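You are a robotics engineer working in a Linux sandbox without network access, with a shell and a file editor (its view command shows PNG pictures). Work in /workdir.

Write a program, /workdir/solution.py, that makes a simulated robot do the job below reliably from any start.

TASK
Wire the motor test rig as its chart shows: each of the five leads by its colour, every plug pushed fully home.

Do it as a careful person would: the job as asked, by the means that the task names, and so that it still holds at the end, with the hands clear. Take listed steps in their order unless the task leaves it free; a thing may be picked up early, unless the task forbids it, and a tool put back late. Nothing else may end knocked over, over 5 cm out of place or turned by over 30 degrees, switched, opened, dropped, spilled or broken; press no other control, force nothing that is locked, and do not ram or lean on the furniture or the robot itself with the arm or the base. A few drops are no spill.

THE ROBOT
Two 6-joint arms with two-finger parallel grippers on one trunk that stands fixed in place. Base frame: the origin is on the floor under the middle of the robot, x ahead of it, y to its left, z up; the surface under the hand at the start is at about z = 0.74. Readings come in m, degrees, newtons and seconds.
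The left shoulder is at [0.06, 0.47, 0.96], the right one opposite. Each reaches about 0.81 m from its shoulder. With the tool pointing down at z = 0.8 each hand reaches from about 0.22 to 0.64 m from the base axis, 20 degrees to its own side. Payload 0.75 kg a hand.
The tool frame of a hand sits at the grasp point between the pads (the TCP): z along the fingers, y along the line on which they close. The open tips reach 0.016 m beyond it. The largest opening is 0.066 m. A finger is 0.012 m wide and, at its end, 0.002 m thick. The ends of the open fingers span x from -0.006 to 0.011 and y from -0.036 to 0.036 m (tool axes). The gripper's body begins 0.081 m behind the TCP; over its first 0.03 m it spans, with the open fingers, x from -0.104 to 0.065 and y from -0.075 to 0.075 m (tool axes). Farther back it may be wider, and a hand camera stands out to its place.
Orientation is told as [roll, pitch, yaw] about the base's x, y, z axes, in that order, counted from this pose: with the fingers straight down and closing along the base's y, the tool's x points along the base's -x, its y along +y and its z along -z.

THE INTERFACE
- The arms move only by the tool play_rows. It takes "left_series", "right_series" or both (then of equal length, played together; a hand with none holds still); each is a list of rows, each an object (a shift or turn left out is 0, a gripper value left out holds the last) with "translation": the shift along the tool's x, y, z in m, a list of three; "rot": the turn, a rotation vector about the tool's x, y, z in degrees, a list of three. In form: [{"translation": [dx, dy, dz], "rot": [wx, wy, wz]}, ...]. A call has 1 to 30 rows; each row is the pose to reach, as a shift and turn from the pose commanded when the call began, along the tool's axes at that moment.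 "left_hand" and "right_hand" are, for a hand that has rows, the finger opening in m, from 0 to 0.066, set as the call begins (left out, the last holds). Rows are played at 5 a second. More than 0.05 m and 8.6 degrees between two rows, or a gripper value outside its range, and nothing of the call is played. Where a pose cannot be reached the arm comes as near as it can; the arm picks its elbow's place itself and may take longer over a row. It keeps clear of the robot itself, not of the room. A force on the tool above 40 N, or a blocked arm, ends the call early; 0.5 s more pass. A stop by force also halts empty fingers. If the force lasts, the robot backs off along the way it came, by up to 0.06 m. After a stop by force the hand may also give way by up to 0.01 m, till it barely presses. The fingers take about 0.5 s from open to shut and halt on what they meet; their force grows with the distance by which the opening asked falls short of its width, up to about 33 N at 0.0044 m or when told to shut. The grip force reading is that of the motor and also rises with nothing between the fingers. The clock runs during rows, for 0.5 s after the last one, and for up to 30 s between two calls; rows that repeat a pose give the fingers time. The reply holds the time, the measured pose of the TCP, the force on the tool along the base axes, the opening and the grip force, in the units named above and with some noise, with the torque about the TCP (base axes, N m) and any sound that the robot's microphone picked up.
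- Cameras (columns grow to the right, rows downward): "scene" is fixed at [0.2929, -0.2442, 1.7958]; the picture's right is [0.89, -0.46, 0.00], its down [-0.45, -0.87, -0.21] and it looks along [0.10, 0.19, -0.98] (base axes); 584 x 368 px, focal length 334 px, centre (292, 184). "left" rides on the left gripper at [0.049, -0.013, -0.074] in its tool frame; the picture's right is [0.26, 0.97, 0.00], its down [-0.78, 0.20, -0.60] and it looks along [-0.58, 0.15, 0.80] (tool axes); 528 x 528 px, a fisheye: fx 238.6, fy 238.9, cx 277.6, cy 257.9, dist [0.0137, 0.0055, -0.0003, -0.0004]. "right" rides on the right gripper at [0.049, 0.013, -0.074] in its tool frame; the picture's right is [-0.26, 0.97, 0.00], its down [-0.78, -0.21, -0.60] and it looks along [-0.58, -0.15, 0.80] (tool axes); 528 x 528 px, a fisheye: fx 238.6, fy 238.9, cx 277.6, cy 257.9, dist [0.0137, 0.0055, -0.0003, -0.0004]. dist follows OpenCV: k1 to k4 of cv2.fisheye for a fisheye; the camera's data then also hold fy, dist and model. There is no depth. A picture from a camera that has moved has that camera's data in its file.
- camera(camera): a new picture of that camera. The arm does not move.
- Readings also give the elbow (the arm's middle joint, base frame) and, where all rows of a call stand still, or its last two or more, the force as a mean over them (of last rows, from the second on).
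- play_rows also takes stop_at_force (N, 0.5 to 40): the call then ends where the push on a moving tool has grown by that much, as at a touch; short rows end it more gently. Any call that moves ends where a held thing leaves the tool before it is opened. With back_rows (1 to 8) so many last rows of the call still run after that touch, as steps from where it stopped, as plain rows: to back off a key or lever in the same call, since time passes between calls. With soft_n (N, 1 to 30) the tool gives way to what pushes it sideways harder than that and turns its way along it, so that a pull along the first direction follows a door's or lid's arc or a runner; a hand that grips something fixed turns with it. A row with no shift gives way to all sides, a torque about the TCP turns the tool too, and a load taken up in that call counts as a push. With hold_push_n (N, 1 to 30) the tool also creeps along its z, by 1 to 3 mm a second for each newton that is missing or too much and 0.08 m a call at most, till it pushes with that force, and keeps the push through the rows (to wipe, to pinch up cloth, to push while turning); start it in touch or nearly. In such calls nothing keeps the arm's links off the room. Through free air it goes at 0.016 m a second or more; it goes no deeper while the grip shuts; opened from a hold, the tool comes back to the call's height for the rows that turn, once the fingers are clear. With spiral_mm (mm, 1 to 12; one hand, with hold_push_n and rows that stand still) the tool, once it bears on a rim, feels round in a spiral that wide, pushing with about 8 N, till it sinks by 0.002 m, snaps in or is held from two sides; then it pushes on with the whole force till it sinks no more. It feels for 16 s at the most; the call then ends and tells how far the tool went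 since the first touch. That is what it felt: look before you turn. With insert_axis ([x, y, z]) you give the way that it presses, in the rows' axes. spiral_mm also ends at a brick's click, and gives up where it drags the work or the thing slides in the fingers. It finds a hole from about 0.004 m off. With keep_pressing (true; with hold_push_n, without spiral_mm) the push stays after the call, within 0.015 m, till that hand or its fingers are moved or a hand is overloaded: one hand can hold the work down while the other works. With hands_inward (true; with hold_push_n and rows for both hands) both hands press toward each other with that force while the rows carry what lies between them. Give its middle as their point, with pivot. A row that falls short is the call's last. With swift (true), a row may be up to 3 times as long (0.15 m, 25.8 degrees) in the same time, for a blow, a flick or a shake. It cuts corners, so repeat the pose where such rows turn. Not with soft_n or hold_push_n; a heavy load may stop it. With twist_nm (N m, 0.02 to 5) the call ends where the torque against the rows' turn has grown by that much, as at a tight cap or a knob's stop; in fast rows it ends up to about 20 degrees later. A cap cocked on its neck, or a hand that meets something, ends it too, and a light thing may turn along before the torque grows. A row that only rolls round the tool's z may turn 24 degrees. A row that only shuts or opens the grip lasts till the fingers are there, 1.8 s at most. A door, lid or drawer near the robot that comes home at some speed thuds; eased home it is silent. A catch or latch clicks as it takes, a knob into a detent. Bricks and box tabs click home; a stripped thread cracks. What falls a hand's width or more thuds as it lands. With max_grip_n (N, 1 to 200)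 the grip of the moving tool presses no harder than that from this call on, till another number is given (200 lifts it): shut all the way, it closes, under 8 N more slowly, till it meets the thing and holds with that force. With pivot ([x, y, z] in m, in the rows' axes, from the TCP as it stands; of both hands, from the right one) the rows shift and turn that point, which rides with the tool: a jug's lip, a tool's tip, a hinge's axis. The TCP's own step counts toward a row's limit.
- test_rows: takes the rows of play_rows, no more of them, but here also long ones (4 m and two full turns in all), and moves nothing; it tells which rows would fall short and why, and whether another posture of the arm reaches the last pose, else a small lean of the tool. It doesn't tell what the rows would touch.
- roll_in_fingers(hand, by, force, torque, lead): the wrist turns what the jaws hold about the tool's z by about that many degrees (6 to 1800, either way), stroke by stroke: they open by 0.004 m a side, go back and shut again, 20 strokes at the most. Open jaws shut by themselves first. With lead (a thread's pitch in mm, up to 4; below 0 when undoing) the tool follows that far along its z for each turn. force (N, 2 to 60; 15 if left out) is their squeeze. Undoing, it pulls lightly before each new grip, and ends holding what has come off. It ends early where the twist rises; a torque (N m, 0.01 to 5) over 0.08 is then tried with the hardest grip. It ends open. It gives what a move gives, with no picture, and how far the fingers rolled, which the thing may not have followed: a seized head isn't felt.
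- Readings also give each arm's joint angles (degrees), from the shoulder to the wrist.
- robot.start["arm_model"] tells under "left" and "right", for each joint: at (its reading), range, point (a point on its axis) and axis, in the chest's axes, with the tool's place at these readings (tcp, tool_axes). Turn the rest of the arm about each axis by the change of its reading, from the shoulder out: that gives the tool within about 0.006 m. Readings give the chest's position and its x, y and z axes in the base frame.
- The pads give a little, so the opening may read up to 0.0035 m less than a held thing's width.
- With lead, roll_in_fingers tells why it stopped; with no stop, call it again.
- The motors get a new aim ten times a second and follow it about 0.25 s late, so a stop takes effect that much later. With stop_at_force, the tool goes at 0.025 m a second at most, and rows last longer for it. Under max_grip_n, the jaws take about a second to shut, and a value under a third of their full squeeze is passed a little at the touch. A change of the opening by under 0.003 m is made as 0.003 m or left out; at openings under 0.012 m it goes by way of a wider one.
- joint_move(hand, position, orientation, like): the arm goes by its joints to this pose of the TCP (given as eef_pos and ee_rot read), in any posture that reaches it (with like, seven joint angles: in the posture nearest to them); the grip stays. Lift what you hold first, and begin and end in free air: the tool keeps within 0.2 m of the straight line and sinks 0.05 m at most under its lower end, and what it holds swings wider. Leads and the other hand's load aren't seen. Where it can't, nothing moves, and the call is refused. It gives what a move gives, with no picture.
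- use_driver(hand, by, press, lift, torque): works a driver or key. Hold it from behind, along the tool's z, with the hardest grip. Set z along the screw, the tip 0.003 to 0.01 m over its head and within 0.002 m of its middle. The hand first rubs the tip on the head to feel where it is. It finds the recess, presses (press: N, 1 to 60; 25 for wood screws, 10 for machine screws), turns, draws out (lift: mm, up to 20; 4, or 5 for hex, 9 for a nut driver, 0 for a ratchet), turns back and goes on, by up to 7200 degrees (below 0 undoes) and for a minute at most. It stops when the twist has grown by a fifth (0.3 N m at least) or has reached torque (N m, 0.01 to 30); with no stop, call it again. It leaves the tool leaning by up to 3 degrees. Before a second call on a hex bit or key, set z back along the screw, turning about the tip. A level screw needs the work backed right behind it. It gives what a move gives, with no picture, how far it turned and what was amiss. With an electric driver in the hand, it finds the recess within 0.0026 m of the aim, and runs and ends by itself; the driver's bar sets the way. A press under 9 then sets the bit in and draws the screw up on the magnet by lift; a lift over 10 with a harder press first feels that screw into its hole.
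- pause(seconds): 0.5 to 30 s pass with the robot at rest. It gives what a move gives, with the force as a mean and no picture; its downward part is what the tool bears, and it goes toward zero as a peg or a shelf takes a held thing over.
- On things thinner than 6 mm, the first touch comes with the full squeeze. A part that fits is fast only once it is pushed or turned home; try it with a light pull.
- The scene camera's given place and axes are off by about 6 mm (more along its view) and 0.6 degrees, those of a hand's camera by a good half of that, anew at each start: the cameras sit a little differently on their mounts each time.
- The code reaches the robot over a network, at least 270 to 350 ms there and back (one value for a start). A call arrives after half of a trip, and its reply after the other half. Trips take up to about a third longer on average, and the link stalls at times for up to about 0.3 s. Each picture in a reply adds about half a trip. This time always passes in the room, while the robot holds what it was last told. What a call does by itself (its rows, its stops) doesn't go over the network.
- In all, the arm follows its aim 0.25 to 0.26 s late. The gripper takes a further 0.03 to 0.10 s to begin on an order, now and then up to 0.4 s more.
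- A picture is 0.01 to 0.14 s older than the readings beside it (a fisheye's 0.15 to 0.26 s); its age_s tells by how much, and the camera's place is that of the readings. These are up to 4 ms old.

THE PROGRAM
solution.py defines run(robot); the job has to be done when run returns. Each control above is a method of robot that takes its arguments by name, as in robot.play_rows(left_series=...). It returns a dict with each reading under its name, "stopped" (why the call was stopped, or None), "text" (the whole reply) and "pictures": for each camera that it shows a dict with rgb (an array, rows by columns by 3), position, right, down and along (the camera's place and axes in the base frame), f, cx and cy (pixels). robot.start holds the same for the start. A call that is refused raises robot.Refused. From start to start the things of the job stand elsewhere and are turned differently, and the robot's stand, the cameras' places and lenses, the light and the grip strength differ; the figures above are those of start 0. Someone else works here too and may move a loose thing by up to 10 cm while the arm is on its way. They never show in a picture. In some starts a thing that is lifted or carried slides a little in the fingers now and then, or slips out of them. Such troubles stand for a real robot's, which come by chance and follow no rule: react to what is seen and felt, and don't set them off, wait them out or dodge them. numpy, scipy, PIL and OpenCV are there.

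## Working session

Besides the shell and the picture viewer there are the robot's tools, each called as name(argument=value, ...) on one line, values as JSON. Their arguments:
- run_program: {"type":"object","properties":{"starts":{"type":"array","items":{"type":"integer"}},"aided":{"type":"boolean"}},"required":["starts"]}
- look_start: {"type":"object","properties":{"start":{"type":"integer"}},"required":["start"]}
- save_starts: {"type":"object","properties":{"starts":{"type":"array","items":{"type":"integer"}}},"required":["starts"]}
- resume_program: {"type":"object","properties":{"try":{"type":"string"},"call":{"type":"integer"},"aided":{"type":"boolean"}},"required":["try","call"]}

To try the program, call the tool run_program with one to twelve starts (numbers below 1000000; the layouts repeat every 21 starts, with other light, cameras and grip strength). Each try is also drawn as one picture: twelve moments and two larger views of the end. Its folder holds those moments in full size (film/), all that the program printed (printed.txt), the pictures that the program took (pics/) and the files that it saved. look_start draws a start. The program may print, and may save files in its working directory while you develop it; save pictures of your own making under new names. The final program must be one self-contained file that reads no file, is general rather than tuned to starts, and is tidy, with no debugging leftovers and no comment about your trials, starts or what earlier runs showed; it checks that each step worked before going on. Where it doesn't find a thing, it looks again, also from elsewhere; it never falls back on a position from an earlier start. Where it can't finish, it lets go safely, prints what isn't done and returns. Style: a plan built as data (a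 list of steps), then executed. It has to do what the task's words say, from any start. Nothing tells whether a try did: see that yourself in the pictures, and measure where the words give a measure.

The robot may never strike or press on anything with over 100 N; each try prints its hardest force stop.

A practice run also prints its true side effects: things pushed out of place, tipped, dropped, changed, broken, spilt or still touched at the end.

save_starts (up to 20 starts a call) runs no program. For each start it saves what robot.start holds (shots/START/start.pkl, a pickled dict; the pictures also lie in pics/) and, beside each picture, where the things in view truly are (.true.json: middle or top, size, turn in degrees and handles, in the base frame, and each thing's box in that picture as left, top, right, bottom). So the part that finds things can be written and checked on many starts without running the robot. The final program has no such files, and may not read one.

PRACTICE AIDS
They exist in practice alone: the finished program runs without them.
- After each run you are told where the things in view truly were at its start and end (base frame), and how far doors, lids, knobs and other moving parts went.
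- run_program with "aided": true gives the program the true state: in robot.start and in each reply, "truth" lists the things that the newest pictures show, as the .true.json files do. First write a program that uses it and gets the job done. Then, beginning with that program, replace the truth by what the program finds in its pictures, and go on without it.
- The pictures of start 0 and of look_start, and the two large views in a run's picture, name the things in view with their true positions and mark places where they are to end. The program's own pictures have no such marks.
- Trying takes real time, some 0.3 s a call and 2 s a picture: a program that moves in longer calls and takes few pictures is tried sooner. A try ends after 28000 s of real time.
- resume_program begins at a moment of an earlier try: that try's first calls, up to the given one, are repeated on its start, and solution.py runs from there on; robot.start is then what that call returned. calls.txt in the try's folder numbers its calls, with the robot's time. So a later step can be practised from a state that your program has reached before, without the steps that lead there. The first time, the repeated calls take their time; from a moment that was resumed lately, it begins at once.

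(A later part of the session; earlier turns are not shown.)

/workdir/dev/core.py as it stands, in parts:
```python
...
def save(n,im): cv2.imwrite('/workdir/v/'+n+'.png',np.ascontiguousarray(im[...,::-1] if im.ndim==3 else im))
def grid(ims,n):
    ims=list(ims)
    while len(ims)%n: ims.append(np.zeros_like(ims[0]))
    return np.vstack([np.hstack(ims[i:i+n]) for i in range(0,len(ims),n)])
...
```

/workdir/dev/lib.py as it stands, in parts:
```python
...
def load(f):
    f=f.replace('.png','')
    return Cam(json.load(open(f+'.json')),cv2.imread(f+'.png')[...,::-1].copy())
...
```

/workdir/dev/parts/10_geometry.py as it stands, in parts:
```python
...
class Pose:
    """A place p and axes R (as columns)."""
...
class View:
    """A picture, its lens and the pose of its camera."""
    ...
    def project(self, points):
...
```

```bash
cd /workdir; ls; ls dev dev/parts runs; cat dev/core.py; cat dev/parts/00_head.py dev/parts/10_geometry.py dev/parts/20_kinematics.py
```

```text
dev
pics
runs
shots
solution.py
start0
v
dev:
__pycache__
ba.pkl
ba.py
core.py
fing.py
geo.py
kinfit.py
lib.py
loc.pkl
mos.npy
parts
scale.py
stiff.py
t_cal.py

dev/parts:
00_head.py
10_geometry.py
20_kinematics.py
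30_calibration.py
40_arm.py

runs:
002_start0
003_start0
003_start3
004_start0
import glob as _g
for _f in sorted(_g.glob('/workdir/dev/parts/*.py')): exec(compile(open(_f).read(),_f,'exec'))
import pickle, json, time, sys
np.set_printoptions(precision=4,suppress=True,linewidth=180)
def save(n,im): cv2.imwrite('/workdir/v/'+n+'.png',np.ascontiguousarray(im[...,::-1] if im.ndim==3 else im))
def grid(ims,n):
    ims=list(ims)
    while len(ims)%n: ims.append(np.zeros_like(ims[0]))
    return np.vstack([np.hstack(ims[i:i+n]) for i in range(0,len(ims),n)])
def loadpic(f):
    f=f.replace('.png',''); d=json.load(open(f+'.json')); d['rgb']=cv2.imread(f+'.png')[...,::-1].copy(); return d
"""Wire the motor test rig: five leads, ten plugs, thirteen sockets in a row.

Everything is reckoned in the rig's frame: the origin lies on the mat under the middle of the
face plates, x points into the rig, y to the left and z up. The hand cameras find that frame
and, with each picture of the rig, calibrate the soft arms against it.
"""
from collections import namedtuple
from dataclasses import dataclass, field

import cv2
import numpy as np
from scipy.ndimage import gaussian_filter, map_coordinates
from scipy.spatial.transform import Rotation

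HANDS = ("left", "right")
SIDE = {"left": 1, "right": -1}

# The rig's front, from left to right.
SOCKETS = ("SUPPLY EARTH", "SUPPLY MINUS", "SUPPLY PLUS", "AMMETER 10 A", "AMMETER mA", "AMMETER COM",
           "CONTROLLER GND", "CONTROLLER POWER", "CONTROLLER OUT A", "CONTROLLER OUT B",
           "MOTOR A", "MOTOR B", "MOTOR TACHO")
SOCKET_Y = (303 - np.array([0, 48, 96, 163, 207, 251, 316, 360, 404, 448, 514, 560, 606])) / 1000
SOCKET_X, SOCKET_Z, SOCKET_RADIUS = -0.0009, 0.045, 0.0107
RED_SOCKET = 2
FRAMED_PLATES = ((0.1623, 0.0297), (0.0084, -0.1664), (-0.1877, -0.3262))
PLATE_Z = (0.002, 0.0711)


# ---------------------------------------------------------------- geometry

def turn(rotvec):
    return cv2.Rodrigues(np.asarray(rotvec, float))[0]


def turn_of(matrix):
    return Rotation.from_matrix(matrix).as_rotvec()


def about_x(angle):
    c, s = np.cos(angle), np.sin(angle)
    return np.array([[1, 0, 0], [0, c, -s], [0, s, c]])


def about_y(angle):
    c, s = np.cos(angle), np.sin(angle)
    return np.array([[c, 0, s], [0, 1, 0], [-s, 0, c]])


def about_z(angle):
    c, s = np.cos(angle), np.sin(angle)
    return np.array([[c, -s, 0], [s, c, 0], [0, 0, 1.0]])


def unit(vectors):
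    return vectors / (np.linalg.norm(vectors, axis=-1, keepdims=True) + 1e-12)


def wrap(angle):
    return (angle + np.pi) % (2 * np.pi) - np.pi


class Pose:
    """A place p and axes R (as columns)."""

    def __init__(self, p, R):
        self.p, self.R = np.asarray(p, float), R

    def __matmul__(self, other):
        return Pose(self.p + self.R @ other.p, self.R @ other.R)

    def inverse(self):
        return Pose(-self.R.T @ self.p, self.R.T)

    def apply(self, points):
        return self.p + np.asarray(points) @ self.R.T

    def shifted(self, shift):
        return Pose(self.p + shift, self.R)

    def nudged(self, step):
        """Shifted by step[:3] and turned about its own place by the rotation vector step[3:]."""
        return Pose(self.p + step[:3], turn(step[3:6]) @ self.R)

    def step_to(self, other):
        return np.r_[other.p - self.p, turn_of(other.R @ self.R.T)]


class View:
    """A picture, its lens and the pose of its camera."""

    def __init__(self, picture, pose=None):
        self.picture, self.rgb = picture, picture["rgb"]
        self.focal = np.array([picture["f"], picture.get("fy", picture["f"])])
        self.centre = np.array([picture["cx"], picture["cy"]])
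        self.dist = picture.get("dist")
        if pose is None:
            u, _, vt = np.linalg.svd(np.array([picture["right"], picture["down"], picture["along"]]).T)
            pose = Pose(picture["position"], u @ vt)
        self.pose = pose

    def at(self, pose):
        return View(self.picture, pose)

    def project(self, points):
        q = (np.asarray(points) - self.pose.p) @ self.pose.R
        if self.dist is None:
            return q[..., :2] / np.maximum(q[..., 2:], 1e-3) * self.focal + self.centre
        radius = np.hypot(q[..., 0], q[..., 1]) + 1e-12
        angle = np.arctan2(radius, q[..., 2])
        k, a2 = self.dist, angle * angle
        bent = angle * (1 + a2 * (k[0] + a2 * (k[1] + a2 * (k[2] + a2 * k[3]))))
        return q[..., :2] * (bent / radius)[..., None] * self.focal + self.centre

    def covers(self, pixels):
        size = np.array(self.rgb.shape[1::-1])
        inside = np.all((pixels > 3) & (pixels < size - 4), axis=-1)
        if self.dist is None:
            return inside
        return inside & (np.linalg.norm(pixels - self.centre, axis=-1) < 1.1 * self.focal[0])


def sample(image, pixels):
    pixels = pixels.astype(np.float32)
    return cv2.remap(image, pixels[..., 0], pixels[..., 1], cv2.INTER_LINEAR)


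Outline = namedtuple("Outline", "points along lighter")


def find_edges(view, image, outline, reach):
    """Seek a dark-to-light edge within reach pixels of each outline point: found, pixel, normal."""
    pixels = view.project(outline.points)
    tangent = unit(view.project(outline.points + 1e-4 * unit(outline.along)) - pixels)
    normal = np.stack([-tangent[:, 1], tangent[:, 0]], 1)
    spread = ((view.project(outline.points + 1e-4 * unit(outline.lighter)) - pixels) * normal).sum(1)
    normal *= np.where(spread < 0, -1, 1)[:, None]
    offsets = np.arange(-reach - 1.5, reach + 1.6, 0.5)
    probes = (pixels[:, None, None] + offsets[None, :, None, None] * normal[:, None, None]
              + np.array([-1, 0, 1])[None, None, :, None] * tangent[:, None, None])
    profile = map_coordinates(image, [probes[..., 1], probes[..., 0]], order=1).mean(2)
    contrast = (profile[:, 4:] - profile[:, :-4]) / (profile[:, 4:] + profile[:, :-4] + 12)
    slope, offsets = profile[:, 3:-1] - profile[:, 1:-3], offsets[2:-2]
    best = 1 + np.argmax((slope * (contrast > 0.1) * (1 - 0.4 * (offsets / reach) ** 2))[:, 1:-1], 1)
    rows = np.arange(len(pixels))
    before, peak, after = (slope[rows, best + k] for k in (-1, 0, 1))
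    offset = offsets[best] + 0.5 * np.clip(0.5 * (before - after) / np.minimum(before - 2 * peak + after, -1e-3), -1, 1)
    found = ((contrast[rows, best] > 0.1) & (peak >= np.maximum(before, after))
             & (np.abs(spread) > 0.045) & view.covers(pixels))
    return found, pixels + offset[:, None] * normal, normal


def robust_fit(residuals, start, mean, prior, scale, rounds=4):
    """Gauss-Newton with Cauchy weights and a Gaussian prior: estimate, data's information, residuals."""
    x = np.array(start, float)
    for _ in range(rounds):
        r = residuals(x)
        jacobian = np.stack([(residuals(x + 1e-6 * e) - r) / 1e-6 for e in np.eye(len(x))], 1)
        weighted = jacobian.T / (scale ** 2 + r ** 2)
        information = weighted @ jacobian
        x = x - np.linalg.solve(information + prior, weighted @ r + prior @ (x - mean))
    return x, information, residuals(x)


# ---------------------------------------------------------------- the arms' kinematics

DOWN = np.diag([-1.0, 1.0, -1.0])
UPPER_ARM, FOREARM, HAND_LENGTH = np.array([0.0595, 0, 0.3]), 0.3, 0.1997
JOINT_RANGE = np.radians([[-170, 170], [-100, 67], [5, 172], [-165, 165], [0, 122], [-168, 168]])


def tool_axes(yaw, tilt, roll=0.0):
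    """Fingers leaning forward by tilt, rolled about the forward line, which heads along yaw (radians)."""
    return about_z(yaw) @ about_x(roll) @ about_y(-tilt) @ DOWN


def shoulder_of(hand):
    return np.array([0.06, 0.47 * SIDE[hand], 0.96])


def linkage(hand, q):
    """The tool's pose in the base frame, and a point on each joint's axis and its direction."""
    sign, shoulder = -SIDE[hand], shoulder_of(hand)
    waist = about_z(sign * q[0])
    elbow = shoulder + waist @ about_y(q[1]) @ UPPER_ARM
    forearm = waist @ about_y(q[1] + q[2]) @ about_z(sign * q[3])
    wrist = elbow + FOREARM * forearm[:, 2]
    R = forearm @ about_y(q[4]) @ about_z(sign * q[5])
    points = np.array([shoulder, shoulder, elbow, wrist, wrist, wrist])
    axes = np.array([[0, 0, sign], waist[:, 1], waist[:, 1], sign * forearm[:, 2], forearm[:, 1], sign * R[:, 2]])
    return Pose(wrist + HAND_LENGTH * R[:, 2], R), points, axes


def forward(hand, q):
    return linkage(hand, q)[0]


def jacobian(hand, q):
    pose, points, axes = linkage(hand, q)
    return np.vstack([np.cross(axes, pose.p - points).T, axes.T])


def gravity_load(hand, q):
    """Roughly the torque (N m) that the arm's weight puts on each joint."""
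    pose, points, axes = linkage(hand, q)
    weights = (((points[1] + points[2]) / 2, 7.8, 2), ((points[2] + points[3]) / 2, 6.9, 3),
               (pose.apply([-0.01, 0, -0.11]), 7.8, 6))
    load = np.zeros(6)
    for centre, weight, joints in weights:
        lever = centre - points[:joints]
        load[:joints] += weight * (axes[:joints, 1] * lever[:, 0] - axes[:joints, 0] * lever[:, 1])
    return load


def inverse(hand, pose):
    """Joint angles for a tool pose in the base frame, elbow up; the arm is stretched if it is too far."""
    sign, upper = -SIDE[hand], np.linalg.norm(UPPER_ARM)
    wrist = pose.p - HAND_LENGTH * pose.R[:, 2] - shoulder_of(hand)
    span = np.clip(np.linalg.norm(wrist), 0.05, upper + FOREARM - 1e-6)
    azimuth, lean = np.arctan2(wrist[1], wrist[0]), np.arctan2(np.hypot(wrist[0], wrist[1]), wrist[2])
    first = lean - np.arccos((upper ** 2 + span ** 2 - FOREARM ** 2) / (2 * upper * span))
    first -= np.arctan2(UPPER_ARM[0], UPPER_ARM[2])
    second = lean + np.arccos((FOREARM ** 2 + span ** 2 - upper ** 2) / (2 * FOREARM * span))
    M = (about_z(azimuth) @ about_y(second)).T @ pose.R
    return np.array([sign * azimuth, first, second - first, sign * np.arctan2(M[1, 2], M[0, 2]),
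                     np.arccos(np.clip(M[2, 2], -1, 1)), sign * np.arctan2(M[2, 1], -M[2, 0])])


def within_range(q):
    return bool(np.all((q > JOINT_RANGE[:, 0]) & (q < JOINT_RANGE[:, 1])))


def read_pose(reply, hand):
    angles = Rotation.from_euler("xyz", reply[hand + "_ee_rot"], degrees=True)
    return Pose(reply[hand + "_eef_pos"], angles.as_matrix() @ DOWN)
```

```bash
cd /workdir; cat dev/parts/30_calibration.py dev/parts/40_arm.py
```

```text
# ---------------------------------------------------------------- seeing the rig and the fingers

def rig_outline():
    """The rims of the sockets and the borders of the framed face plates."""
    parts = []
    angles = np.arange(20) * np.pi / 10
    radial = np.stack([0 * angles, np.cos(angles), np.sin(angles)], 1)
    for y in SOCKET_Y:
        parts.append(([SOCKET_X, y, SOCKET_Z] + SOCKET_RADIUS * radial, radial))
    for left, right in FRAMED_PLATES:
        for z, up in zip(PLATE_Z, (1, -1)):
            parts.append((np.linspace([0, left - 0.006, z], [0, right + 0.006, z], 24), np.tile([0, 0, up], (24, 1))))
        for y, inward in ((left, -1), (right, 1)):
            parts.append((np.linspace([0, y, 0.01], [0, y, 0.064], 9), np.tile([0, inward, 0], (9, 1))))
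    points, lighter = (np.vstack(column).astype(float) for column in zip(*parts))
    return Outline(points, np.cross(lighter, [1, 0, 0]), lighter)


RIG_OUTLINE = rig_outline()


def plate_image(view):
    """Light where the grey plates are; sockets of any colour, frames and the mat are darker."""
    return gaussian_filter(view.rgb.min(2).astype(np.float32), 0.6)


def find_discs(view, depth):
    """Dark discs on the upright plane x = depth: their (y, z) on it and their pixels."""
    cell = 0.0015
    z, y = np.meshgrid(SOCKET_Z + np.arange(0.09, -0.09, -cell), np.arange(0.55, -0.55, -cell), indexing="ij")
    pixels = view.project(np.stack([np.full_like(z, depth), y, z], -1))
    image = np.log(sample(plate_image(view), pixels) + 8)

    def mean_over(mask):
        return cv2.filter2D(image, -1, (mask / mask.sum()).astype(np.float32))

    score = np.zeros_like(image)
    for radius in (0.0088, 0.0107, 0.013):
        half = int(1.45 * radius / cell) + 1
        dy, dx = np.mgrid[-half:half + 1, -half:half + 1]
        distance, angle = np.hypot(dx, dy) * cell / radius, np.arctan2(dy, dx)
        disc, ring = (distance > 0.3) & (distance < 0.85), (distance > 1.1) & (distance < 1.45)
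        whole = mean_over(disc)
        sectors = [np.cos(angle - k * np.pi / 4) > 0.92 for k in range(8)]
        steps = [mean_over(ring & s) - np.maximum(mean_over(disc & s), whole) for s in sectors]
        score = np.maximum(score, np.min(steps, 0))
    score = cv2.GaussianBlur(score, (0, 0), 1)
    peaks = (score == cv2.dilate(score, np.ones((13, 13)))) & (score > 0.2)
    return np.stack([y[peaks], z[peaks]], 1), pixels[peaks]


def match_sockets(view, depth, window):
    """Lay the row's pattern over the discs: the best score, its lead over other rows, {socket: pixel}."""
    places, pixels = find_discs(view, depth)
    rgb = cv2.blur(view.rgb, (5, 5)).astype(float)[pixels[:, 1].astype(int), pixels[:, 0].astype(int)]
    red = rgb[:, 0] > 1.5 * rgb[:, 1] + 5
    rows = []
    for a, b in np.argwhere(places[:, None, 0] - places[None, :, 0] > 0.03):
        span = places[b] - places[a]
        if abs(span[1]) > 0.15 * abs(span[0]) + 0.002:
            continue
        scale = span[0] / (SOCKET_Y[None] - SOCKET_Y[:, None] + 1e-9)
        for i, j in np.argwhere((scale > 0.82) & (scale < 1.22) & (abs(places[a, 0] - SOCKET_Y) < window)[:, None]):
            row = places[a] + span * ((SOCKET_Y - SOCKET_Y[i]) / (SOCKET_Y[j] - SOCKET_Y[i]))[:, None]
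            gaps = np.linalg.norm(row[:, None] - places[None], axis=2)
            nearest, fit = gaps.argmin(1), np.clip(1 - (gaps.min(1) / 0.008) ** 2, 0, 1)
            score = fit @ np.where(red[nearest], np.where(np.arange(13) == RED_SOCKET, 3, -2), 1)
            rows.append((score, {k: nearest[k] for k in np.flatnonzero(fit)}))
    if not rows:
        return 0, 0, {}
    score, best = max(rows, key=lambda row: row[0])
    rival = max((s for s, row in rows if not set(row.items()) & set(best.items())), default=0)
    return score, score - rival, {k: pixels[n] for k, n in best.items()}


def locate_by_rig(view, tool, covariance):
    """Refine a hand's pose from its picture of the rig: the pose and the picture's information, or None."""
    mount, prior = tool.inverse() @ view.pose, np.linalg.inv(covariance)
    doubt = np.sqrt(np.trace(covariance[:3, :3]))

    def moved(step):
        return view.at(tool.nudged(step) @ mount)

    step, reaches = np.zeros(6), (3, 2, 2)
    if doubt > 0.004:
        depths = (-0.04, 0, 0.04) if doubt > 0.03 else (0,)
        score, lead, matches = max((match_sockets(view, d, 0.02 + 3 * doubt) for d in depths), key=lambda m: m[0])
        if score < 2.5 or lead < 0.8:
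            return None
        centres = np.array([[SOCKET_X, SOCKET_Y[k], SOCKET_Z] for k in matches])
        seen = np.array(list(matches.values()))
        for scale in (30, 6, 1.5):
            step = robust_fit(lambda x: (moved(x).project(centres) - seen).ravel(), step, 0, prior, scale)[0]
        reaches = (4, 4, 3, 2, 2)
    image = plate_image(view)
    for reach in reaches:
        found, pixels, normals = find_edges(moved(step), image, RIG_OUTLINE, reach)
        if found.sum() < 25:
            return None

        def misses(x):
            return ((moved(x).project(RIG_OUTLINE.points[found]) - pixels[found]) * normals[found]).sum(1)

        step, information, left_over = robust_fit(misses, step, 0, prior, 0.2 * reach)
    if np.mean(np.abs(left_over) < 0.7) < 0.6:
        return None
    step = robust_fit(misses, step, step, 0.02 * prior, 0.4, rounds=3)[0]
    return tool.nudged(step), 0.4 * information


def finger_outline(opening):
    """The edges round the two fingertips, in the tool frame."""
    edges = (((0.0096, 0.0016, 0.016), (0.0158, 0.0145, -0.014), (1, 0.5, 0), 16),
             ((0.0096, 0, 0.016), (-0.0007, 0, 0.016), (0, -1, 0.3), 6),
             ((-0.0007, 0, 0.016), (-0.0036, 0, -0.014), (-0.3, -1, 0), 16))
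    parts = []
    for mirror in np.array([[1, -1, 1], [1, 1, 1]]):
        for start, end, lighter, count in edges:
            along = np.subtract(end, start)
            points = start + along * np.linspace(0.15, 0.85, count)[:, None] + [0, opening / 2, 0]
            parts.append([v * mirror for v in (points, np.tile(along, (count, 1)), np.tile(lighter, (count, 1)))])
    return Outline(*(np.vstack(column).astype(float) for column in zip(*parts)))


def fit_mount(views, mount, opening):
    """Where the camera truly sits on its hand, from the outline of the open fingers; None if unclear."""
    image = gaussian_filter(np.max([v.rgb[..., 1] for v in views], 0).astype(np.float32), 0.6)
    outline, prior = finger_outline(opening), np.diag(np.r_[[0.005] * 3, [0.003] * 3] ** -2.0)

    def moved(step):
        return views[0].at(mount.nudged(step))

    def contrast(step):
        light, dark = (moved(step).project(outline.points + s * 0.0012 * unit(outline.lighter)) for s in (1, -1))
        return np.log((sample(image, light[None]) + 10) / (sample(image, dark[None]) + 10)).clip(-0.5, 0.7).sum()

    grid = np.mgrid[-0.012:0.0121:0.002, -0.012:0.0121:0.002, -0.015:0.0151:0.003].reshape(3, -1).T
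    step = max((np.r_[mount.R @ shift, 0, 0, 0] for shift in grid), key=contrast)
    for reach in (6, 4, 2):
        found, pixels, normals = find_edges(moved(step), image, outline, reach)
        step, _, left_over = robust_fit(
            lambda x: ((moved(x).project(outline.points) - pixels) * normals).sum(1)[found], step, 0, prior, 0.2 * reach)
    return mount.nudged(step) if np.sum(np.abs(left_over) < 0.7) > 0.6 * len(found) else None


class Calibration:
    """Turns joint readings into true tool poses in the rig's frame, and learns from each sight of the rig.

    Unknowns: the rig's place and heading; for each arm its joint offsets, the joints' give under
    the arm's weight, and a small shift and turn of the tool.
    """
    RIG_GUESS = np.array([0.53, 0.0, 0.74, 0.0])
    SPREAD = np.r_[0.04, 0.08, 0.004, 0.02,
                   np.tile(np.r_[0.012, 0.015, 0.02, 0.035, 0.035, 0.035, 0, 0.0015, 0.002, 0.012, 0.006, 0.004,
                                 [0.0025] * 3, [0.008] * 3], 2)] + 1e-9
    USUAL_LOAD = np.array([0, 5.5, 2.9, 0, 0, 0])
    UNMODELLED = np.diag(np.r_[[0.0006] * 3, [0.003] * 3] ** 2)

    def __init__(self):
        self.values = np.zeros(len(self.SPREAD))
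        self.covariance = np.diag(self.SPREAD ** 2)
        self.sightings = []
        self.local = dict.fromkeys(HANDS)

    @staticmethod
    def block(hand):
        return slice(4, 22) if hand == "left" else slice(22, 40)

    def base(self):
        """The robot's base frame, as seen from the rig."""
        place = self.RIG_GUESS + self.values[:4]
        return Pose(place[:3], about_z(place[3])).inverse()

    def modelled(self, hand, q):
        own, load = self.values[self.block(hand)], gravity_load(hand, q) - self.USUAL_LOAD
        return self.base() @ forward(hand, q + own[:6] + own[6:12] * load) @ Pose(own[12:15], turn(own[15:18]))

    def sensitivity(self, hand, q):
        pose, both = self.modelled(hand, q), np.kron(np.eye(2), self.base().R)
        joints = both @ jacobian(hand, q)
        result = np.zeros((6, len(self.values)))
        result[:3, :3] = -self.base().R
        result[:, 3] = -np.r_[-pose.p[1], pose.p[0], 0, 0, 0, 1]
        result[:, self.block(hand)] = np.hstack([joints, joints * (gravity_load(hand, q) - self.USUAL_LOAD),
                                                 np.kron(np.eye(2), pose.R)])
        return result

    def pose(self, hand, q):
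        pose = self.modelled(hand, q)
        if self.local[hand] is None:
            return pose
        seen_at, correction = self.local[hand]
        return pose.nudged(correction * np.exp(-np.sum((q - seen_at) ** 2) / 0.5))

    def joints(self, hand, pose):
        """The readings at which the tool truly stands at this pose."""
        aim = pose
        for _ in range(3):
            q = inverse(hand, self.base().inverse() @ aim)
            aim = aim.nudged(self.pose(hand, q).step_to(pose).clip(-0.1, 0.1))
        return inverse(hand, self.base().inverse() @ aim)

    def doubt(self, hand, q):
        sensitivity = self.sensitivity(hand, q)
        return sensitivity @ self.covariance @ sensitivity.T + 2 * self.UNMODELLED

    def learn(self, hand, q, pose, information):
        weight = np.linalg.solve(np.eye(6) + information @ self.UNMODELLED, information)
        self.sightings.append((hand, q, pose, weight))
        for _ in range(3 if len(self.sightings) < 8 else 1):
            total, pull = np.diag(self.SPREAD ** -2.0), -self.values / self.SPREAD ** 2
            for seen_hand, seen_q, seen_pose, seen_weight in self.sightings:
                miss = self.modelled(seen_hand, seen_q).step_to(seen_pose)
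                sensitivity = self.sensitivity(seen_hand, seen_q)
                trust = 1 if seen_pose is pose else 1 / (1 + miss @ seen_weight @ miss / 30)
                total = total + trust * sensitivity.T @ seen_weight @ sensitivity
                pull = pull + trust * sensitivity.T @ seen_weight @ miss
            self.covariance = np.linalg.inv(total)
            self.values = self.values + self.covariance @ pull
        self.local[hand] = q, self.UNMODELLED @ weight @ self.modelled(hand, q).step_to(pose)


# ---------------------------------------------------------------- moving an arm

class Halted(Exception):
    """A move ended before its last row."""


class Arm:
    """One arm, moved by true tool poses in the rig's frame, with its sag and friction made up for."""

    def __init__(self, robot, hand, calibration):
        self.robot, self.hand, self.calibration = robot, hand, calibration
        self.note(robot.start)
        self.given_mount = read_pose(robot.start, hand).inverse() @ View(robot.start["pictures"][hand]).pose
        self.mount = self.given_mount
        self.lag_error = np.zeros((2, 6))
        self.guess_command()

    def note(self, reply):
        self.q = inverse(self.hand, read_pose(reply, self.hand))
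        self.opening = reply[self.hand + "_opening"]
        self.force = np.array(reply.get(self.hand + "_mean force", reply[self.hand + "_contact_force"]))
        self.text = reply["text"]

    def guess_command(self):
        self.command, self.in_step = self.q - self.lags(self.q).mean(0), False

    @property
    def pose(self):
        return self.calibration.pose(self.hand, self.q)

    def joints(self, pose):
        return self.calibration.joints(self.hand, pose)

    def lags(self, q):
        """By how much each joint rests beyond its command after turning up (row 0) or down (row 1)."""
        shoulder = 0.2 + 0.26 * gravity_load(self.hand, q)[1]
        usual = [[-0.12, 0.25, -0.05, -0.2, -0.22, -0.2], [0.2, shoulder, 0.8, 0.35, 0.32, 0.2]]
        return np.radians(usual) + self.lag_error

    def jump(self, pose):
        """Go by the robot's own joint move, after which the commanded pose is known exactly."""
        q = self.joints(pose)
        command = q - self.lags(q).mean(0)
        aim = forward(self.hand, command)
        angles = Rotation.from_matrix(aim.R @ DOWN).as_euler("xyz", degrees=True)
        self.note(self.robot.joint_move(hand=self.hand, position=aim.p.tolist(), orientation=angles.tolist(),
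                                        like=np.insert(np.degrees(command), 2, 0).tolist()))
        self.command, self.in_step = command, True

    def play(self, commands, opening=None, **options):
        """Play joint commands as rows; long steps between them are split."""
        series, last = [], self.command
        for command in commands:
            step = forward(self.hand, last).step_to(forward(self.hand, command))
            parts = 1 + int(max(np.linalg.norm(step[:3]) / 0.043, np.linalg.norm(step[3:]) / 0.13))
            series += list(np.linspace(last, command, parts + 1)[1:])
            last = command
        if opening is not None:
            options[self.hand + "_hand"] = opening
        for first in range(0, len(series), 30):
            here, batch = forward(self.hand, self.command).inverse(), series[first:first + 30]
            steps = [here @ forward(self.hand, command) for command in batch]
            rows = [{"translation": s.p.tolist(), "rot": np.degrees(turn_of(s.R)).tolist()} for s in steps]
            reply = self.robot.play_rows(**{self.hand + "_series": rows}, **options)
            self.note(reply)
            self.command = batch[-1]
            if reply["stopped"]:
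                self.guess_command()
                raise Halted(reply["stopped"])

    def follow(self, path, rest=1, **options):
        """Lead the joints through these readings."""
        start, lag, last, commands = self.q, self.q - self.command, self.q, []
        heading = np.zeros(6)
        for q in path:
            moving = np.abs(q - last) > np.radians(0.03)
            heading, last = np.where(moving, np.sign(q - last), heading), np.where(moving, q, last)
            up, down = self.lags(q)
            commands.append(q - np.where(heading > 0, up, np.where(heading < 0, down, lag)))
        self.play(commands + commands[-1:] * rest, **options)
        return start, heading

    def travel(self, pose, **options):
        """Go to a pose through free air, straight in joint space."""
        goal = self.joints(pose)
        step = self.pose.step_to(pose)
        count = 2 + int(max(np.linalg.norm(step[:3]) / 0.03, np.abs(goal - self.q).max() / 0.12))
        ease = (1 - np.cos(np.linspace(0, np.pi, count + 1)[1:, None])) / 2
        self.follow(self.q + ease * (goal - self.q), **options)

    def glide(self, pose, stride=0.008, **options):
        """Go to a pose on a straight line, and learn how the joints lag."""
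        here = self.pose
        step = here.step_to(pose)
        count = 1 + int(max(np.linalg.norm(step[:3]) / stride, np.linalg.norm(step[3:]) / (5 * stride)))
        start, heading = self.follow([self.joints(here.nudged(step * k / count)) for k in range(1, count + 1)], **options)
        surprise = (self.q - self.command - self.lags(self.q)).clip(-0.006, 0.006)
        moved = (self.q - start) * heading > np.radians(0.15)
        self.lag_error += 0.6 * surprise * np.array([moved & (heading > 0), moved & (heading < 0)])
        self.lag_error = self.lag_error.clip(-0.012, 0.012)

    def grip(self, opening, **options):
        self.play([self.command] * 3, opening=opening, **options)

    def look(self):
        """Take a picture, calibrate on the rig if it shows, and return the view in the rig's frame."""
        view = View(self.robot.camera(camera=self.hand)["pictures"][self.hand])
        self.q = inverse(self.hand, view.pose @ self.given_mount.inverse())
        self.sight(view, self.q)
        return view.at(self.pose @ self.mount)

    def sight(self, view, q):
        tool = self.calibration.modelled(self.hand, q)
        located = locate_by_rig(view.at(tool @ self.mount), tool, self.calibration.doubt(self.hand, q))
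        if located:
            self.calibration.learn(self.hand, q, *located)
        return located is not None
```

```bash
cd /workdir; cat solution.py; cat runs/004_start0/printed.txt | cut -c1-260 | head -120; ls runs/004_start0 runs/004_start0/pics
```

```text
import sys; sys.path.insert(0,'/workdir/dev')
from core import *
class Spy:
    def __init__(s,r): s.r=r; s.start=r.start; s.Refused=r.Refused; s.truth=None; s.n=0
    def __getattr__(s,k):
        def f(**kw):
            r=getattr(s.r,k)(**kw); s.n+=1
            if 'truth' in r: s.truth=r['truth']
            ex=[l for l in r['text'].split('\n') if not l.startswith(('left','right','chest','clock','head','taken'))]
            if ex: print('  call',s.n,ex)
            return r
        return f
def run(robot):
    robot=Spy(robot); C=Calibration(); A={h:Arm(robot,h,C) for h in HANDS}; d=np.radians; keep=[]
    for h,a in A.items(): a.jump(Pose([-0.22,0.32*SIDE[h],0.25],tool_axes(0,d(10))))
    for h,a in A.items():
        V=[]
        for p,R in (([-0.14,0.14,0.17],(0,45,-15)),([-0.12,0.2,0.15],(-15,30,0))):
            s=SIDE[h]; a.travel(Pose(np.array(p)*[1,s,1],tool_axes(d(R[0]*s),d(R[1]),d(R[2]*s))))
            v=View(robot.camera(camera=h)['pictures'][h]); V.append((v,inverse(h,v.pose@a.given_mount.inverse())))
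        a.mount=fit_mount([v for v,q in V],a.given_mount,a.opening)
        print(h,[a.sight(v,q) for v,q in V],C.values[:4]+C.RIG_GUESS)
        a.travel(Pose([-0.2,0.3*SIDE[h],0.2],tool_axes(0,d(20))))
    a=A['left']; b=A['right']
    def plug():
        t=min((t for t in robot.truth if t['name']=='red test plug'),key=lambda t:np.linalg.norm(C.base().apply(t['centre'])-a.pose.p))
        return t
    def show(tag,goal=None):
        print(robot.n,tag,'tcp',(a.pose.p*1000).round(1),'F',a.force,'open',a.opening,'' if goal is None else ('err',(goal.step_to(a.pose)*1000).round(1)))
    def look(arm,tag):
        v=arm.look(); keep.append((tag,arm.hand,v.picture,v.pose.p,v.pose.R,a.pose.p,a.pose.R,robot.truth))
        t=plug(); print('   ',tag,'plug',t['centre'],t['yaw'],t['tilt'],'in rig',(C.base().apply(np.add(t['centre'],[0,0,C.values[2]]))*1000).round(1))
    c=C.base().apply([0.492,0.079,0.746]); c[2]=0.006; tilt=d(30)
    R=tool_axes(0,tilt); hold=np.array([0.0095,0,0.0097]) # plug centre in tool
    grasp=Pose(c-R@hold,R); print('apex z',grasp.apply([0.0097,0,0.016]))
    a.travel(grasp.shifted([-0.005,0,0.04]),opening=0.034); look(a,'pre')
    a.glide(grasp.shifted([0,0,0.008])); show('above',grasp); look(a,'above')
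    a.glide(grasp,0.003); show('down',grasp); a.glide(grasp,0.003); show('down',grasp)
    a.grip(0); show('shut',grasp); look(a,'shut')
    inhand=a.pose.inverse()@Pose(c,np.eye(3))
    a.glide(grasp.shifted([-0.01,0,0.05])); show('up'); look(a,'up')
    def at(gap,roll=0): return Pose([SOCKET_X-0.029-gap,SOCKET_Y[5],SOCKET_Z],about_x(d(roll)))@inhand.inverse()
    a.glide(at(0.03,-12)); show('30',at(0.03,-12)); look(a,'30')
    b.travel(Pose([-0.09,-0.09,0.11],tool_axes(d(55),d(35)))); b.travel(Pose([-0.075,-0.05,0.075],tool_axes(d(65),d(35))))
    look(b,'obs')
    for g in (0.015,0.007,0.003):
        a.glide(at(g,-12),0.004); show(str(g),at(g,-12)); look(a,str(g)); show('after',at(g,-12))
    look(b,'obs3')
    for g in (0,-0.003,-0.006,-0.009,-0.012,-0.015,-0.018,-0.021,-0.024,-0.027,-0.03):
        q=a.joints(at(g,-12)); up,down=a.lags(q); a.play([q-np.where(q-a.joints(at(g+0.003,-12))>0,up,down)]*3); show(str(g),at(0,-12)); print('     dq',np.degrees(a.q-a.command).round(2))
        if g in(-0.006,-0.018,-0.03): look(b,'obs'+str(g))
    look(a,'in')
    a.glide(a.pose); a.grip(0.028); a.glide(a.pose.shifted([-0.02,0,0.04])); look(a,'free'); look(b,'obsfree')
    pickle.dump(keep,open('keep.pkl','wb'))
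left [True, True] [ 0.5432 -0.0234  0.7407  0.012 ]
right [True, True] [ 0.5449 -0.023   0.7388  0.014 ]
apex z [-0.0485  0.1027  0.0004]
    pre plug [0.492, 0.079, 0.746] 89.0 90 in rig [-51.2 102.8   6. ]
15 above tcp [-48.  103.2  26.1] F [-3.   4.5  0.7] open 0.034 ('err', array([ 0.1,  0.5,  7. , -3.5, -1.4,  2.2]))
    above plug [0.492, 0.079, 0.746] 89.0 90 in rig [-51.2 102.7   6. ]
17 down tcp [-48.2 102.9  18.5] F [-3.4  3.1  0.6] open 0.034 ('err', array([-0. ,  0.2, -0.6, -0.3,  2.4, -1.4]))
18 down tcp [-47.1 103.4  20.3] F [ 0.8 -0.3 -3.2] open 0.034 ('err', array([ 1.1,  0.7,  1.1,  1.1, -4.7,  2.9]))
19 shut tcp [-47.2 102.8  21.3] F [ 0.69 -0.78 -0.55] open 0.0108 ('err', array([ 1. ,  0.1,  2.1,  2.8, -2.9, -3.1]))
    shut plug [0.492, 0.075, 0.747] 89.0 90 in rig [-50.9  98.1   7. ]
21 up tcp [-59.5 102.6  68.1] F [ 4.3 -4.2 -3. ] open 0.0108 
    up plug [0.478, 0.075, 0.794] 89.0 90 in rig [-64.7  98.1  54. ]
23 30 tcp [-54.3  55.   60. ] F [-2.6  3.   1.4] open 0.0108 ('err', array([ 0. ,  0.4,  0.3,  3.5,  1.5, -1.4]))
    30 plug [0.485, 0.024, 0.786] 89.0 90 in rig [-58.7  46.9  46. ]
    obs plug [0.485, 0.023, 0.785] 89.0 90 in rig [-57.4  46.5  45. ]
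28 0.015 tcp [-40.3  55.3  58.7] F [-4.   4.5  0.7] open 0.0108 ('err', array([-1.1,  0.7, -1. ,  0.4,  1.8, -2.8]))
    0.015 plug [0.498, 0.024, 0.784] 89.0 90 in rig [-44.3  47.   44. ]
29 after tcp [-40.   54.9  58.3] F [-4.   4.5  0.7] open 0.0108 ('err', array([-0.7,  0.2, -1.4,  0.1,  3.6, -2.7]))
30 0.007 tcp [-31.6  55.3  58.8] F [-3.9  4.3  0.7] open 0.0108 ('err', array([-0.3,  0.7, -0.9,  0.9,  3.6, -2.9]))
    0.007 plug [0.507, 0.024, 0.785] 89.0 90 in rig [-35.1  46.7  45. ]
31 after tcp [-30.8  55.2  58.7] F [-3.9  4.3  0.7] open 0.0108 ('err', array([ 0.5,  0.6, -1.1,  0.1,  7. , -2.5]))
32 0.003 tcp [-27.   54.1  59.8] F [-2.1  2.2  1.3] open 0.0108 ('err', array([ 0.3, -0.5,  0. ,  6.1,  5. ,  4.1]))
    0.003 plug [0.512, 0.022, 0.786] 90.0 90 in rig [-30.3  44.7  46. ]
33 after tcp [-26.2  52.6  60.2] F [-2.1  2.2  1.3] open 0.0108 ('err', array([ 1. , -2. ,  0.4, -0.2, -1.7,  2.8]))
    obs3 plug [0.512, 0.022, 0.786] 90.0 90 in rig [-29.8  45.1  46. ]
35 0 tcp [-24.8  54.7  59.8] F [-3.71  4.4   1.15] open 0.0108 ('err', array([-0.5,  0.1,  0.1,  1.4, -2.2,  3.9]))
     dq [ 0.23  0.33  1.1  -0.33 -0.16  0.75]
36 -0.003 tcp [-23.7  53.1  60. ] F [-5.58  4.99  1.16] open 0.0108 ('err', array([ 0.6, -1.5,  0.3,  1.3, -0.4,  0.7]))
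     dq [ 0.44  0.29  1.11 -0.18 -0.08  0.66]
37 -0.006 tcp [-23.4  51.8  59.3] F [-6.89  5.49  1.48] open 0.0108 ('err', array([ 0.9, -2.8, -0.4,  2.5,  3.2, -1.7]))
     dq [ 0.68  0.24  1.28 -0.05  0.    0.67]
    obs-0.006 plug [0.515, 0.02, 0.785] 90.0 90 in rig [-26.5  43.3  45. ]
39 -0.009 tcp [-23.4  49.1  57.4] F [-8.95  5.73  2.09] open 0.0108 ('err', array([ 0.9, -5.5, -2.4,  2.2,  6.6, -5. ]))
     dq [1.03 0.46 1.17 0.08 0.03 0.79]
40 -0.012 tcp [-23.4  47.5  56.8] F [-10.58   7.31   1.87] open 0.0108 ('err', array([ 0.9, -7.1, -3. ,  5.2,  8.7, -8.3]))
     dq [1.35 0.42 1.33 0.02 0.17 0.9 ]
41 -0.015 tcp [-23.1  45.1  55.9] F [-12.16   7.44   1.87] open 0.0108 ('err', array([  1.1,  -9.5,  -3.8,   6.5,  12.3, -12.4]))
     dq [1.65 0.52 1.21 0.22 0.37 0.81]
42 -0.018 tcp [-22.9  43.7  55.2] F [-12.78   8.28   1.85] open 0.0108 ('err', array([  1.3, -10.9,  -4.5,   7.8,  15.9, -14.8]))
     dq [1.9  0.46 1.38 0.32 0.45 0.86]
    obs-0.018 plug [0.515, 0.012, 0.781] 89.0 89 in rig [-26.5  35.4  41. ]
44 -0.021 tcp [-22.7  40.9  53.9] F [-14.74   8.33   2.2 ] open 0.0108 ('err', array([  1.5, -13.7,  -5.9,   7.6,  19.4, -19.8]))
     dq [2.22 0.65 1.21 0.55 0.54 0.75]
45 -0.024 tcp [-22.5  39.6  53.5] F [-15.9    9.01   2.48] open 0.0108 ('err', array([  1.7, -15. ,  -6.3,  12.2,  21.6, -24. ]))
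     dq [2.5  0.59 1.35 0.5  0.76 0.74]
46 -0.027 tcp [-22.6  38.   52.8] F [-17.53   9.81   2.63] open 0.0108 ('err', array([  1.6, -16.6,  -6.9,  12.2,  23.3, -29.1]))
     dq [2.77 0.41 1.8  0.51 0.55 0.8 ]
47 -0.03 tcp [-22.4  35.4  51.9] F [-18.28  10.03   2.73] open 0.0108 ('err', array([  1.8, -19.2,  -7.8,  13.6,  26.9, -33.2]))
     dq [3.08 0.55 1.61 0.68 0.78 0.73]
    obs-0.03 plug [0.515, 0.004, 0.778] 88.0 88 in rig [-26.5  27.5  38. ]
    in plug [0.515, 0.004, 0.778] 88.0 88 in rig [-26.6  27.8  38. ]
    free plug [0.516, 0.003, 0.746] 75.0 90 in rig [-26.1  27.4   6. ]
    obsfree plug [0.516, 0.003, 0.746] 75.0 90 in rig [-25.9  27.4   6. ]
runs/004_start0:
calls.txt
film
film.png
keep.pkl
pics
printed.txt
solution.py

runs/004_start0/pics:
000_left.json
000_left.png
000_right.json
000_right.png
000_scene.json
000_scene.png
005_left.json
005_left.png
007_left.json
007_left.png
011_right.json
011_right.png
014_right.json
014_right.png
018_left.json
018_left.png
020_left.json
020_left.png
025_left.json
025_left.png
027_left.json
027_left.png
030_left.json
030_left.png
034_right.json
034_right.png
036_left.json
036_left.png
039_left.json
039_left.png
041_left.json
041_left.png
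042_right.json
042_right.png
047_right.json
047_right.png
053_right.json
053_right.png
059_right.json
059_right.png
060_left.json
060_left.png
065_left.json
065_left.png
066_right.json
066_right.png
```

```bash
cd /workdir/dev; cat > t1.py <<'E'
from core import *
K=pickle.load(open('../runs/004_start0/keep.pkl','rb'))
print([k[0] for k in K])
ims=[]
for k in K:
    if k[0] in ('above','shut','30','0.007','obs3','obs-0.006'):
        ims.append(k[2]['rgb'])
save('a',grid(ims,3))
E
python t1.py
```

```text
['pre', 'above', 'shut', 'up', '30', 'obs', '0.015', '0.007', '0.003', 'obs3', 'obs-0.006', 'obs-0.018', 'obs-0.03', 'in', 'free', 'obsfree']
```

View /workdir/v/a.png

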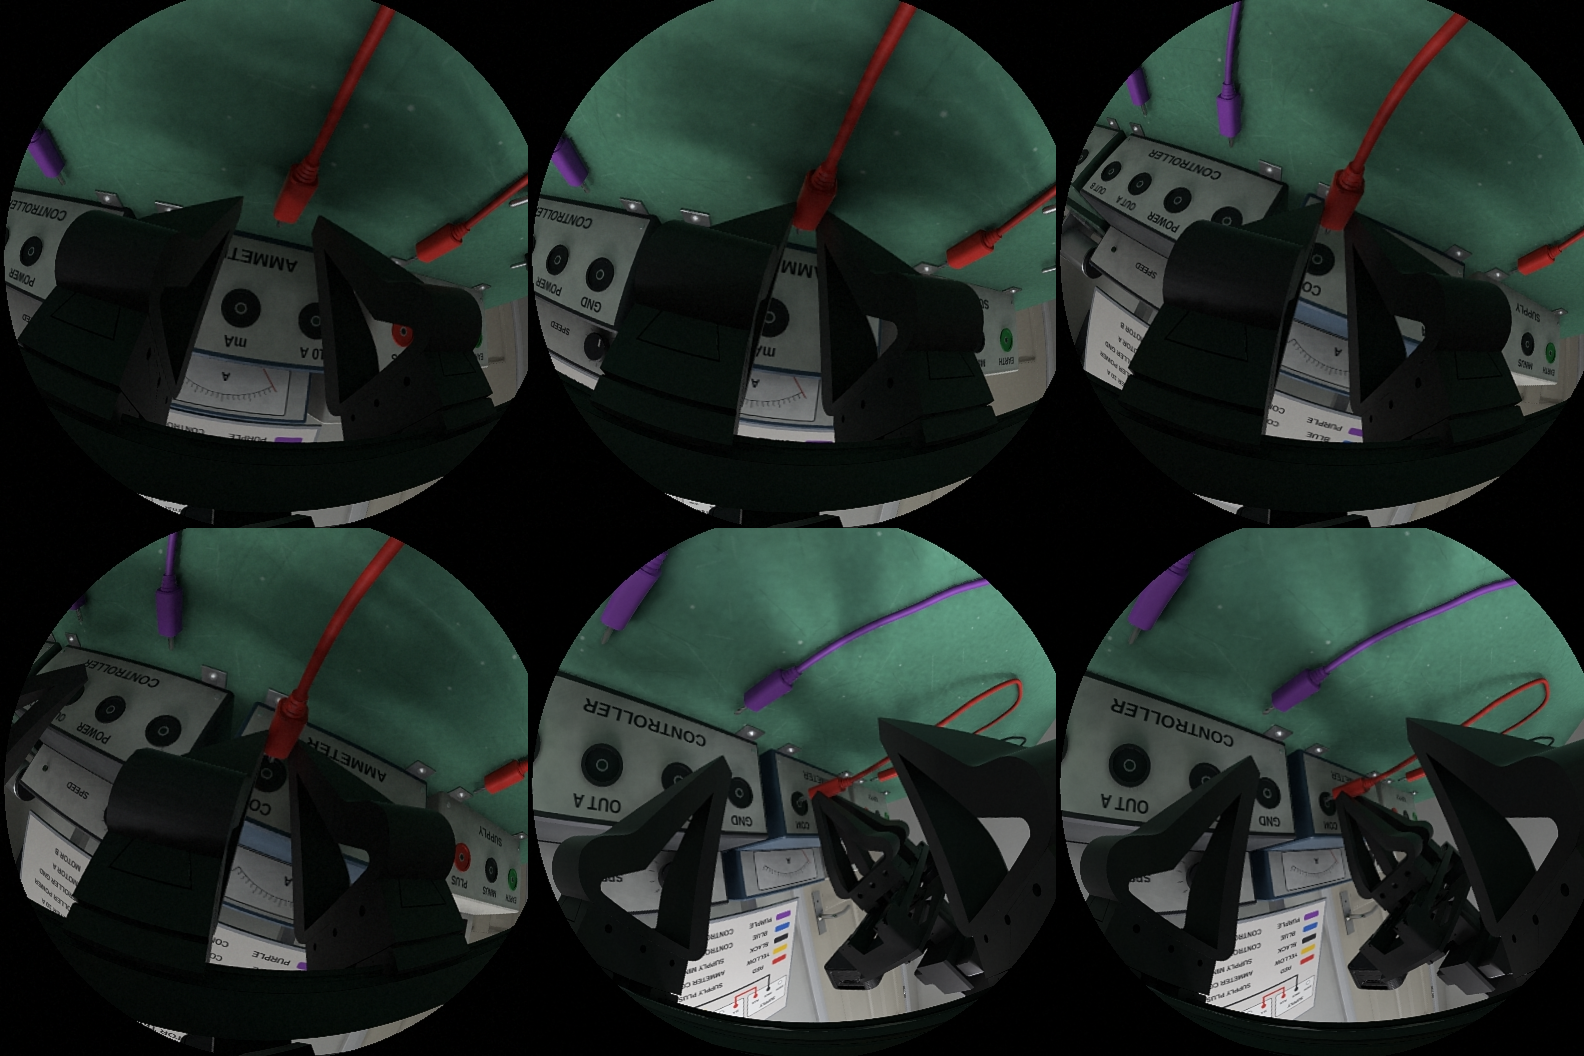

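```bash
cd /workdir/dev; cat > t1.py <<'E'
from core import *
K=pickle.load(open('../runs/004_start0/keep.pkl','rb'))
ims=[]
for k in K:
    v=View(k[2],Pose(k[3],k[4]))
    if k[0] in ('above','shut','up','30','0.015','0.007','0.003','obs3','obs-0.006','obs','obs-0.018','in'):
        c=(275,215) if k[1]=='left' else (285,270)
        im=k[2]['rgb'][c[1]-50:c[1]+50,c[0]-40:c[0]+40].astype(float)
        im=(255*(im/160).clip(0,1)**0.7).astype(np.uint8)
        im=cv2.resize(im,None,fx=5,fy=5,interpolation=cv2.INTER_CUBIC)
        p=(v.project([SOCKET_X,SOCKET_Y[5],SOCKET_Z])-[c[0]-40,c[1]-50]+0.5)*5
        cv2.circle(im,tuple(p.astype(int)),2,(0,255,0),-1)
        cv2.putText(im,k[0],(5,20),0,0.7,(255,255,0),2)
        ims.append(im)
save('a',grid(ims,4))
E
python t1.py
```

```text
(no output)
```

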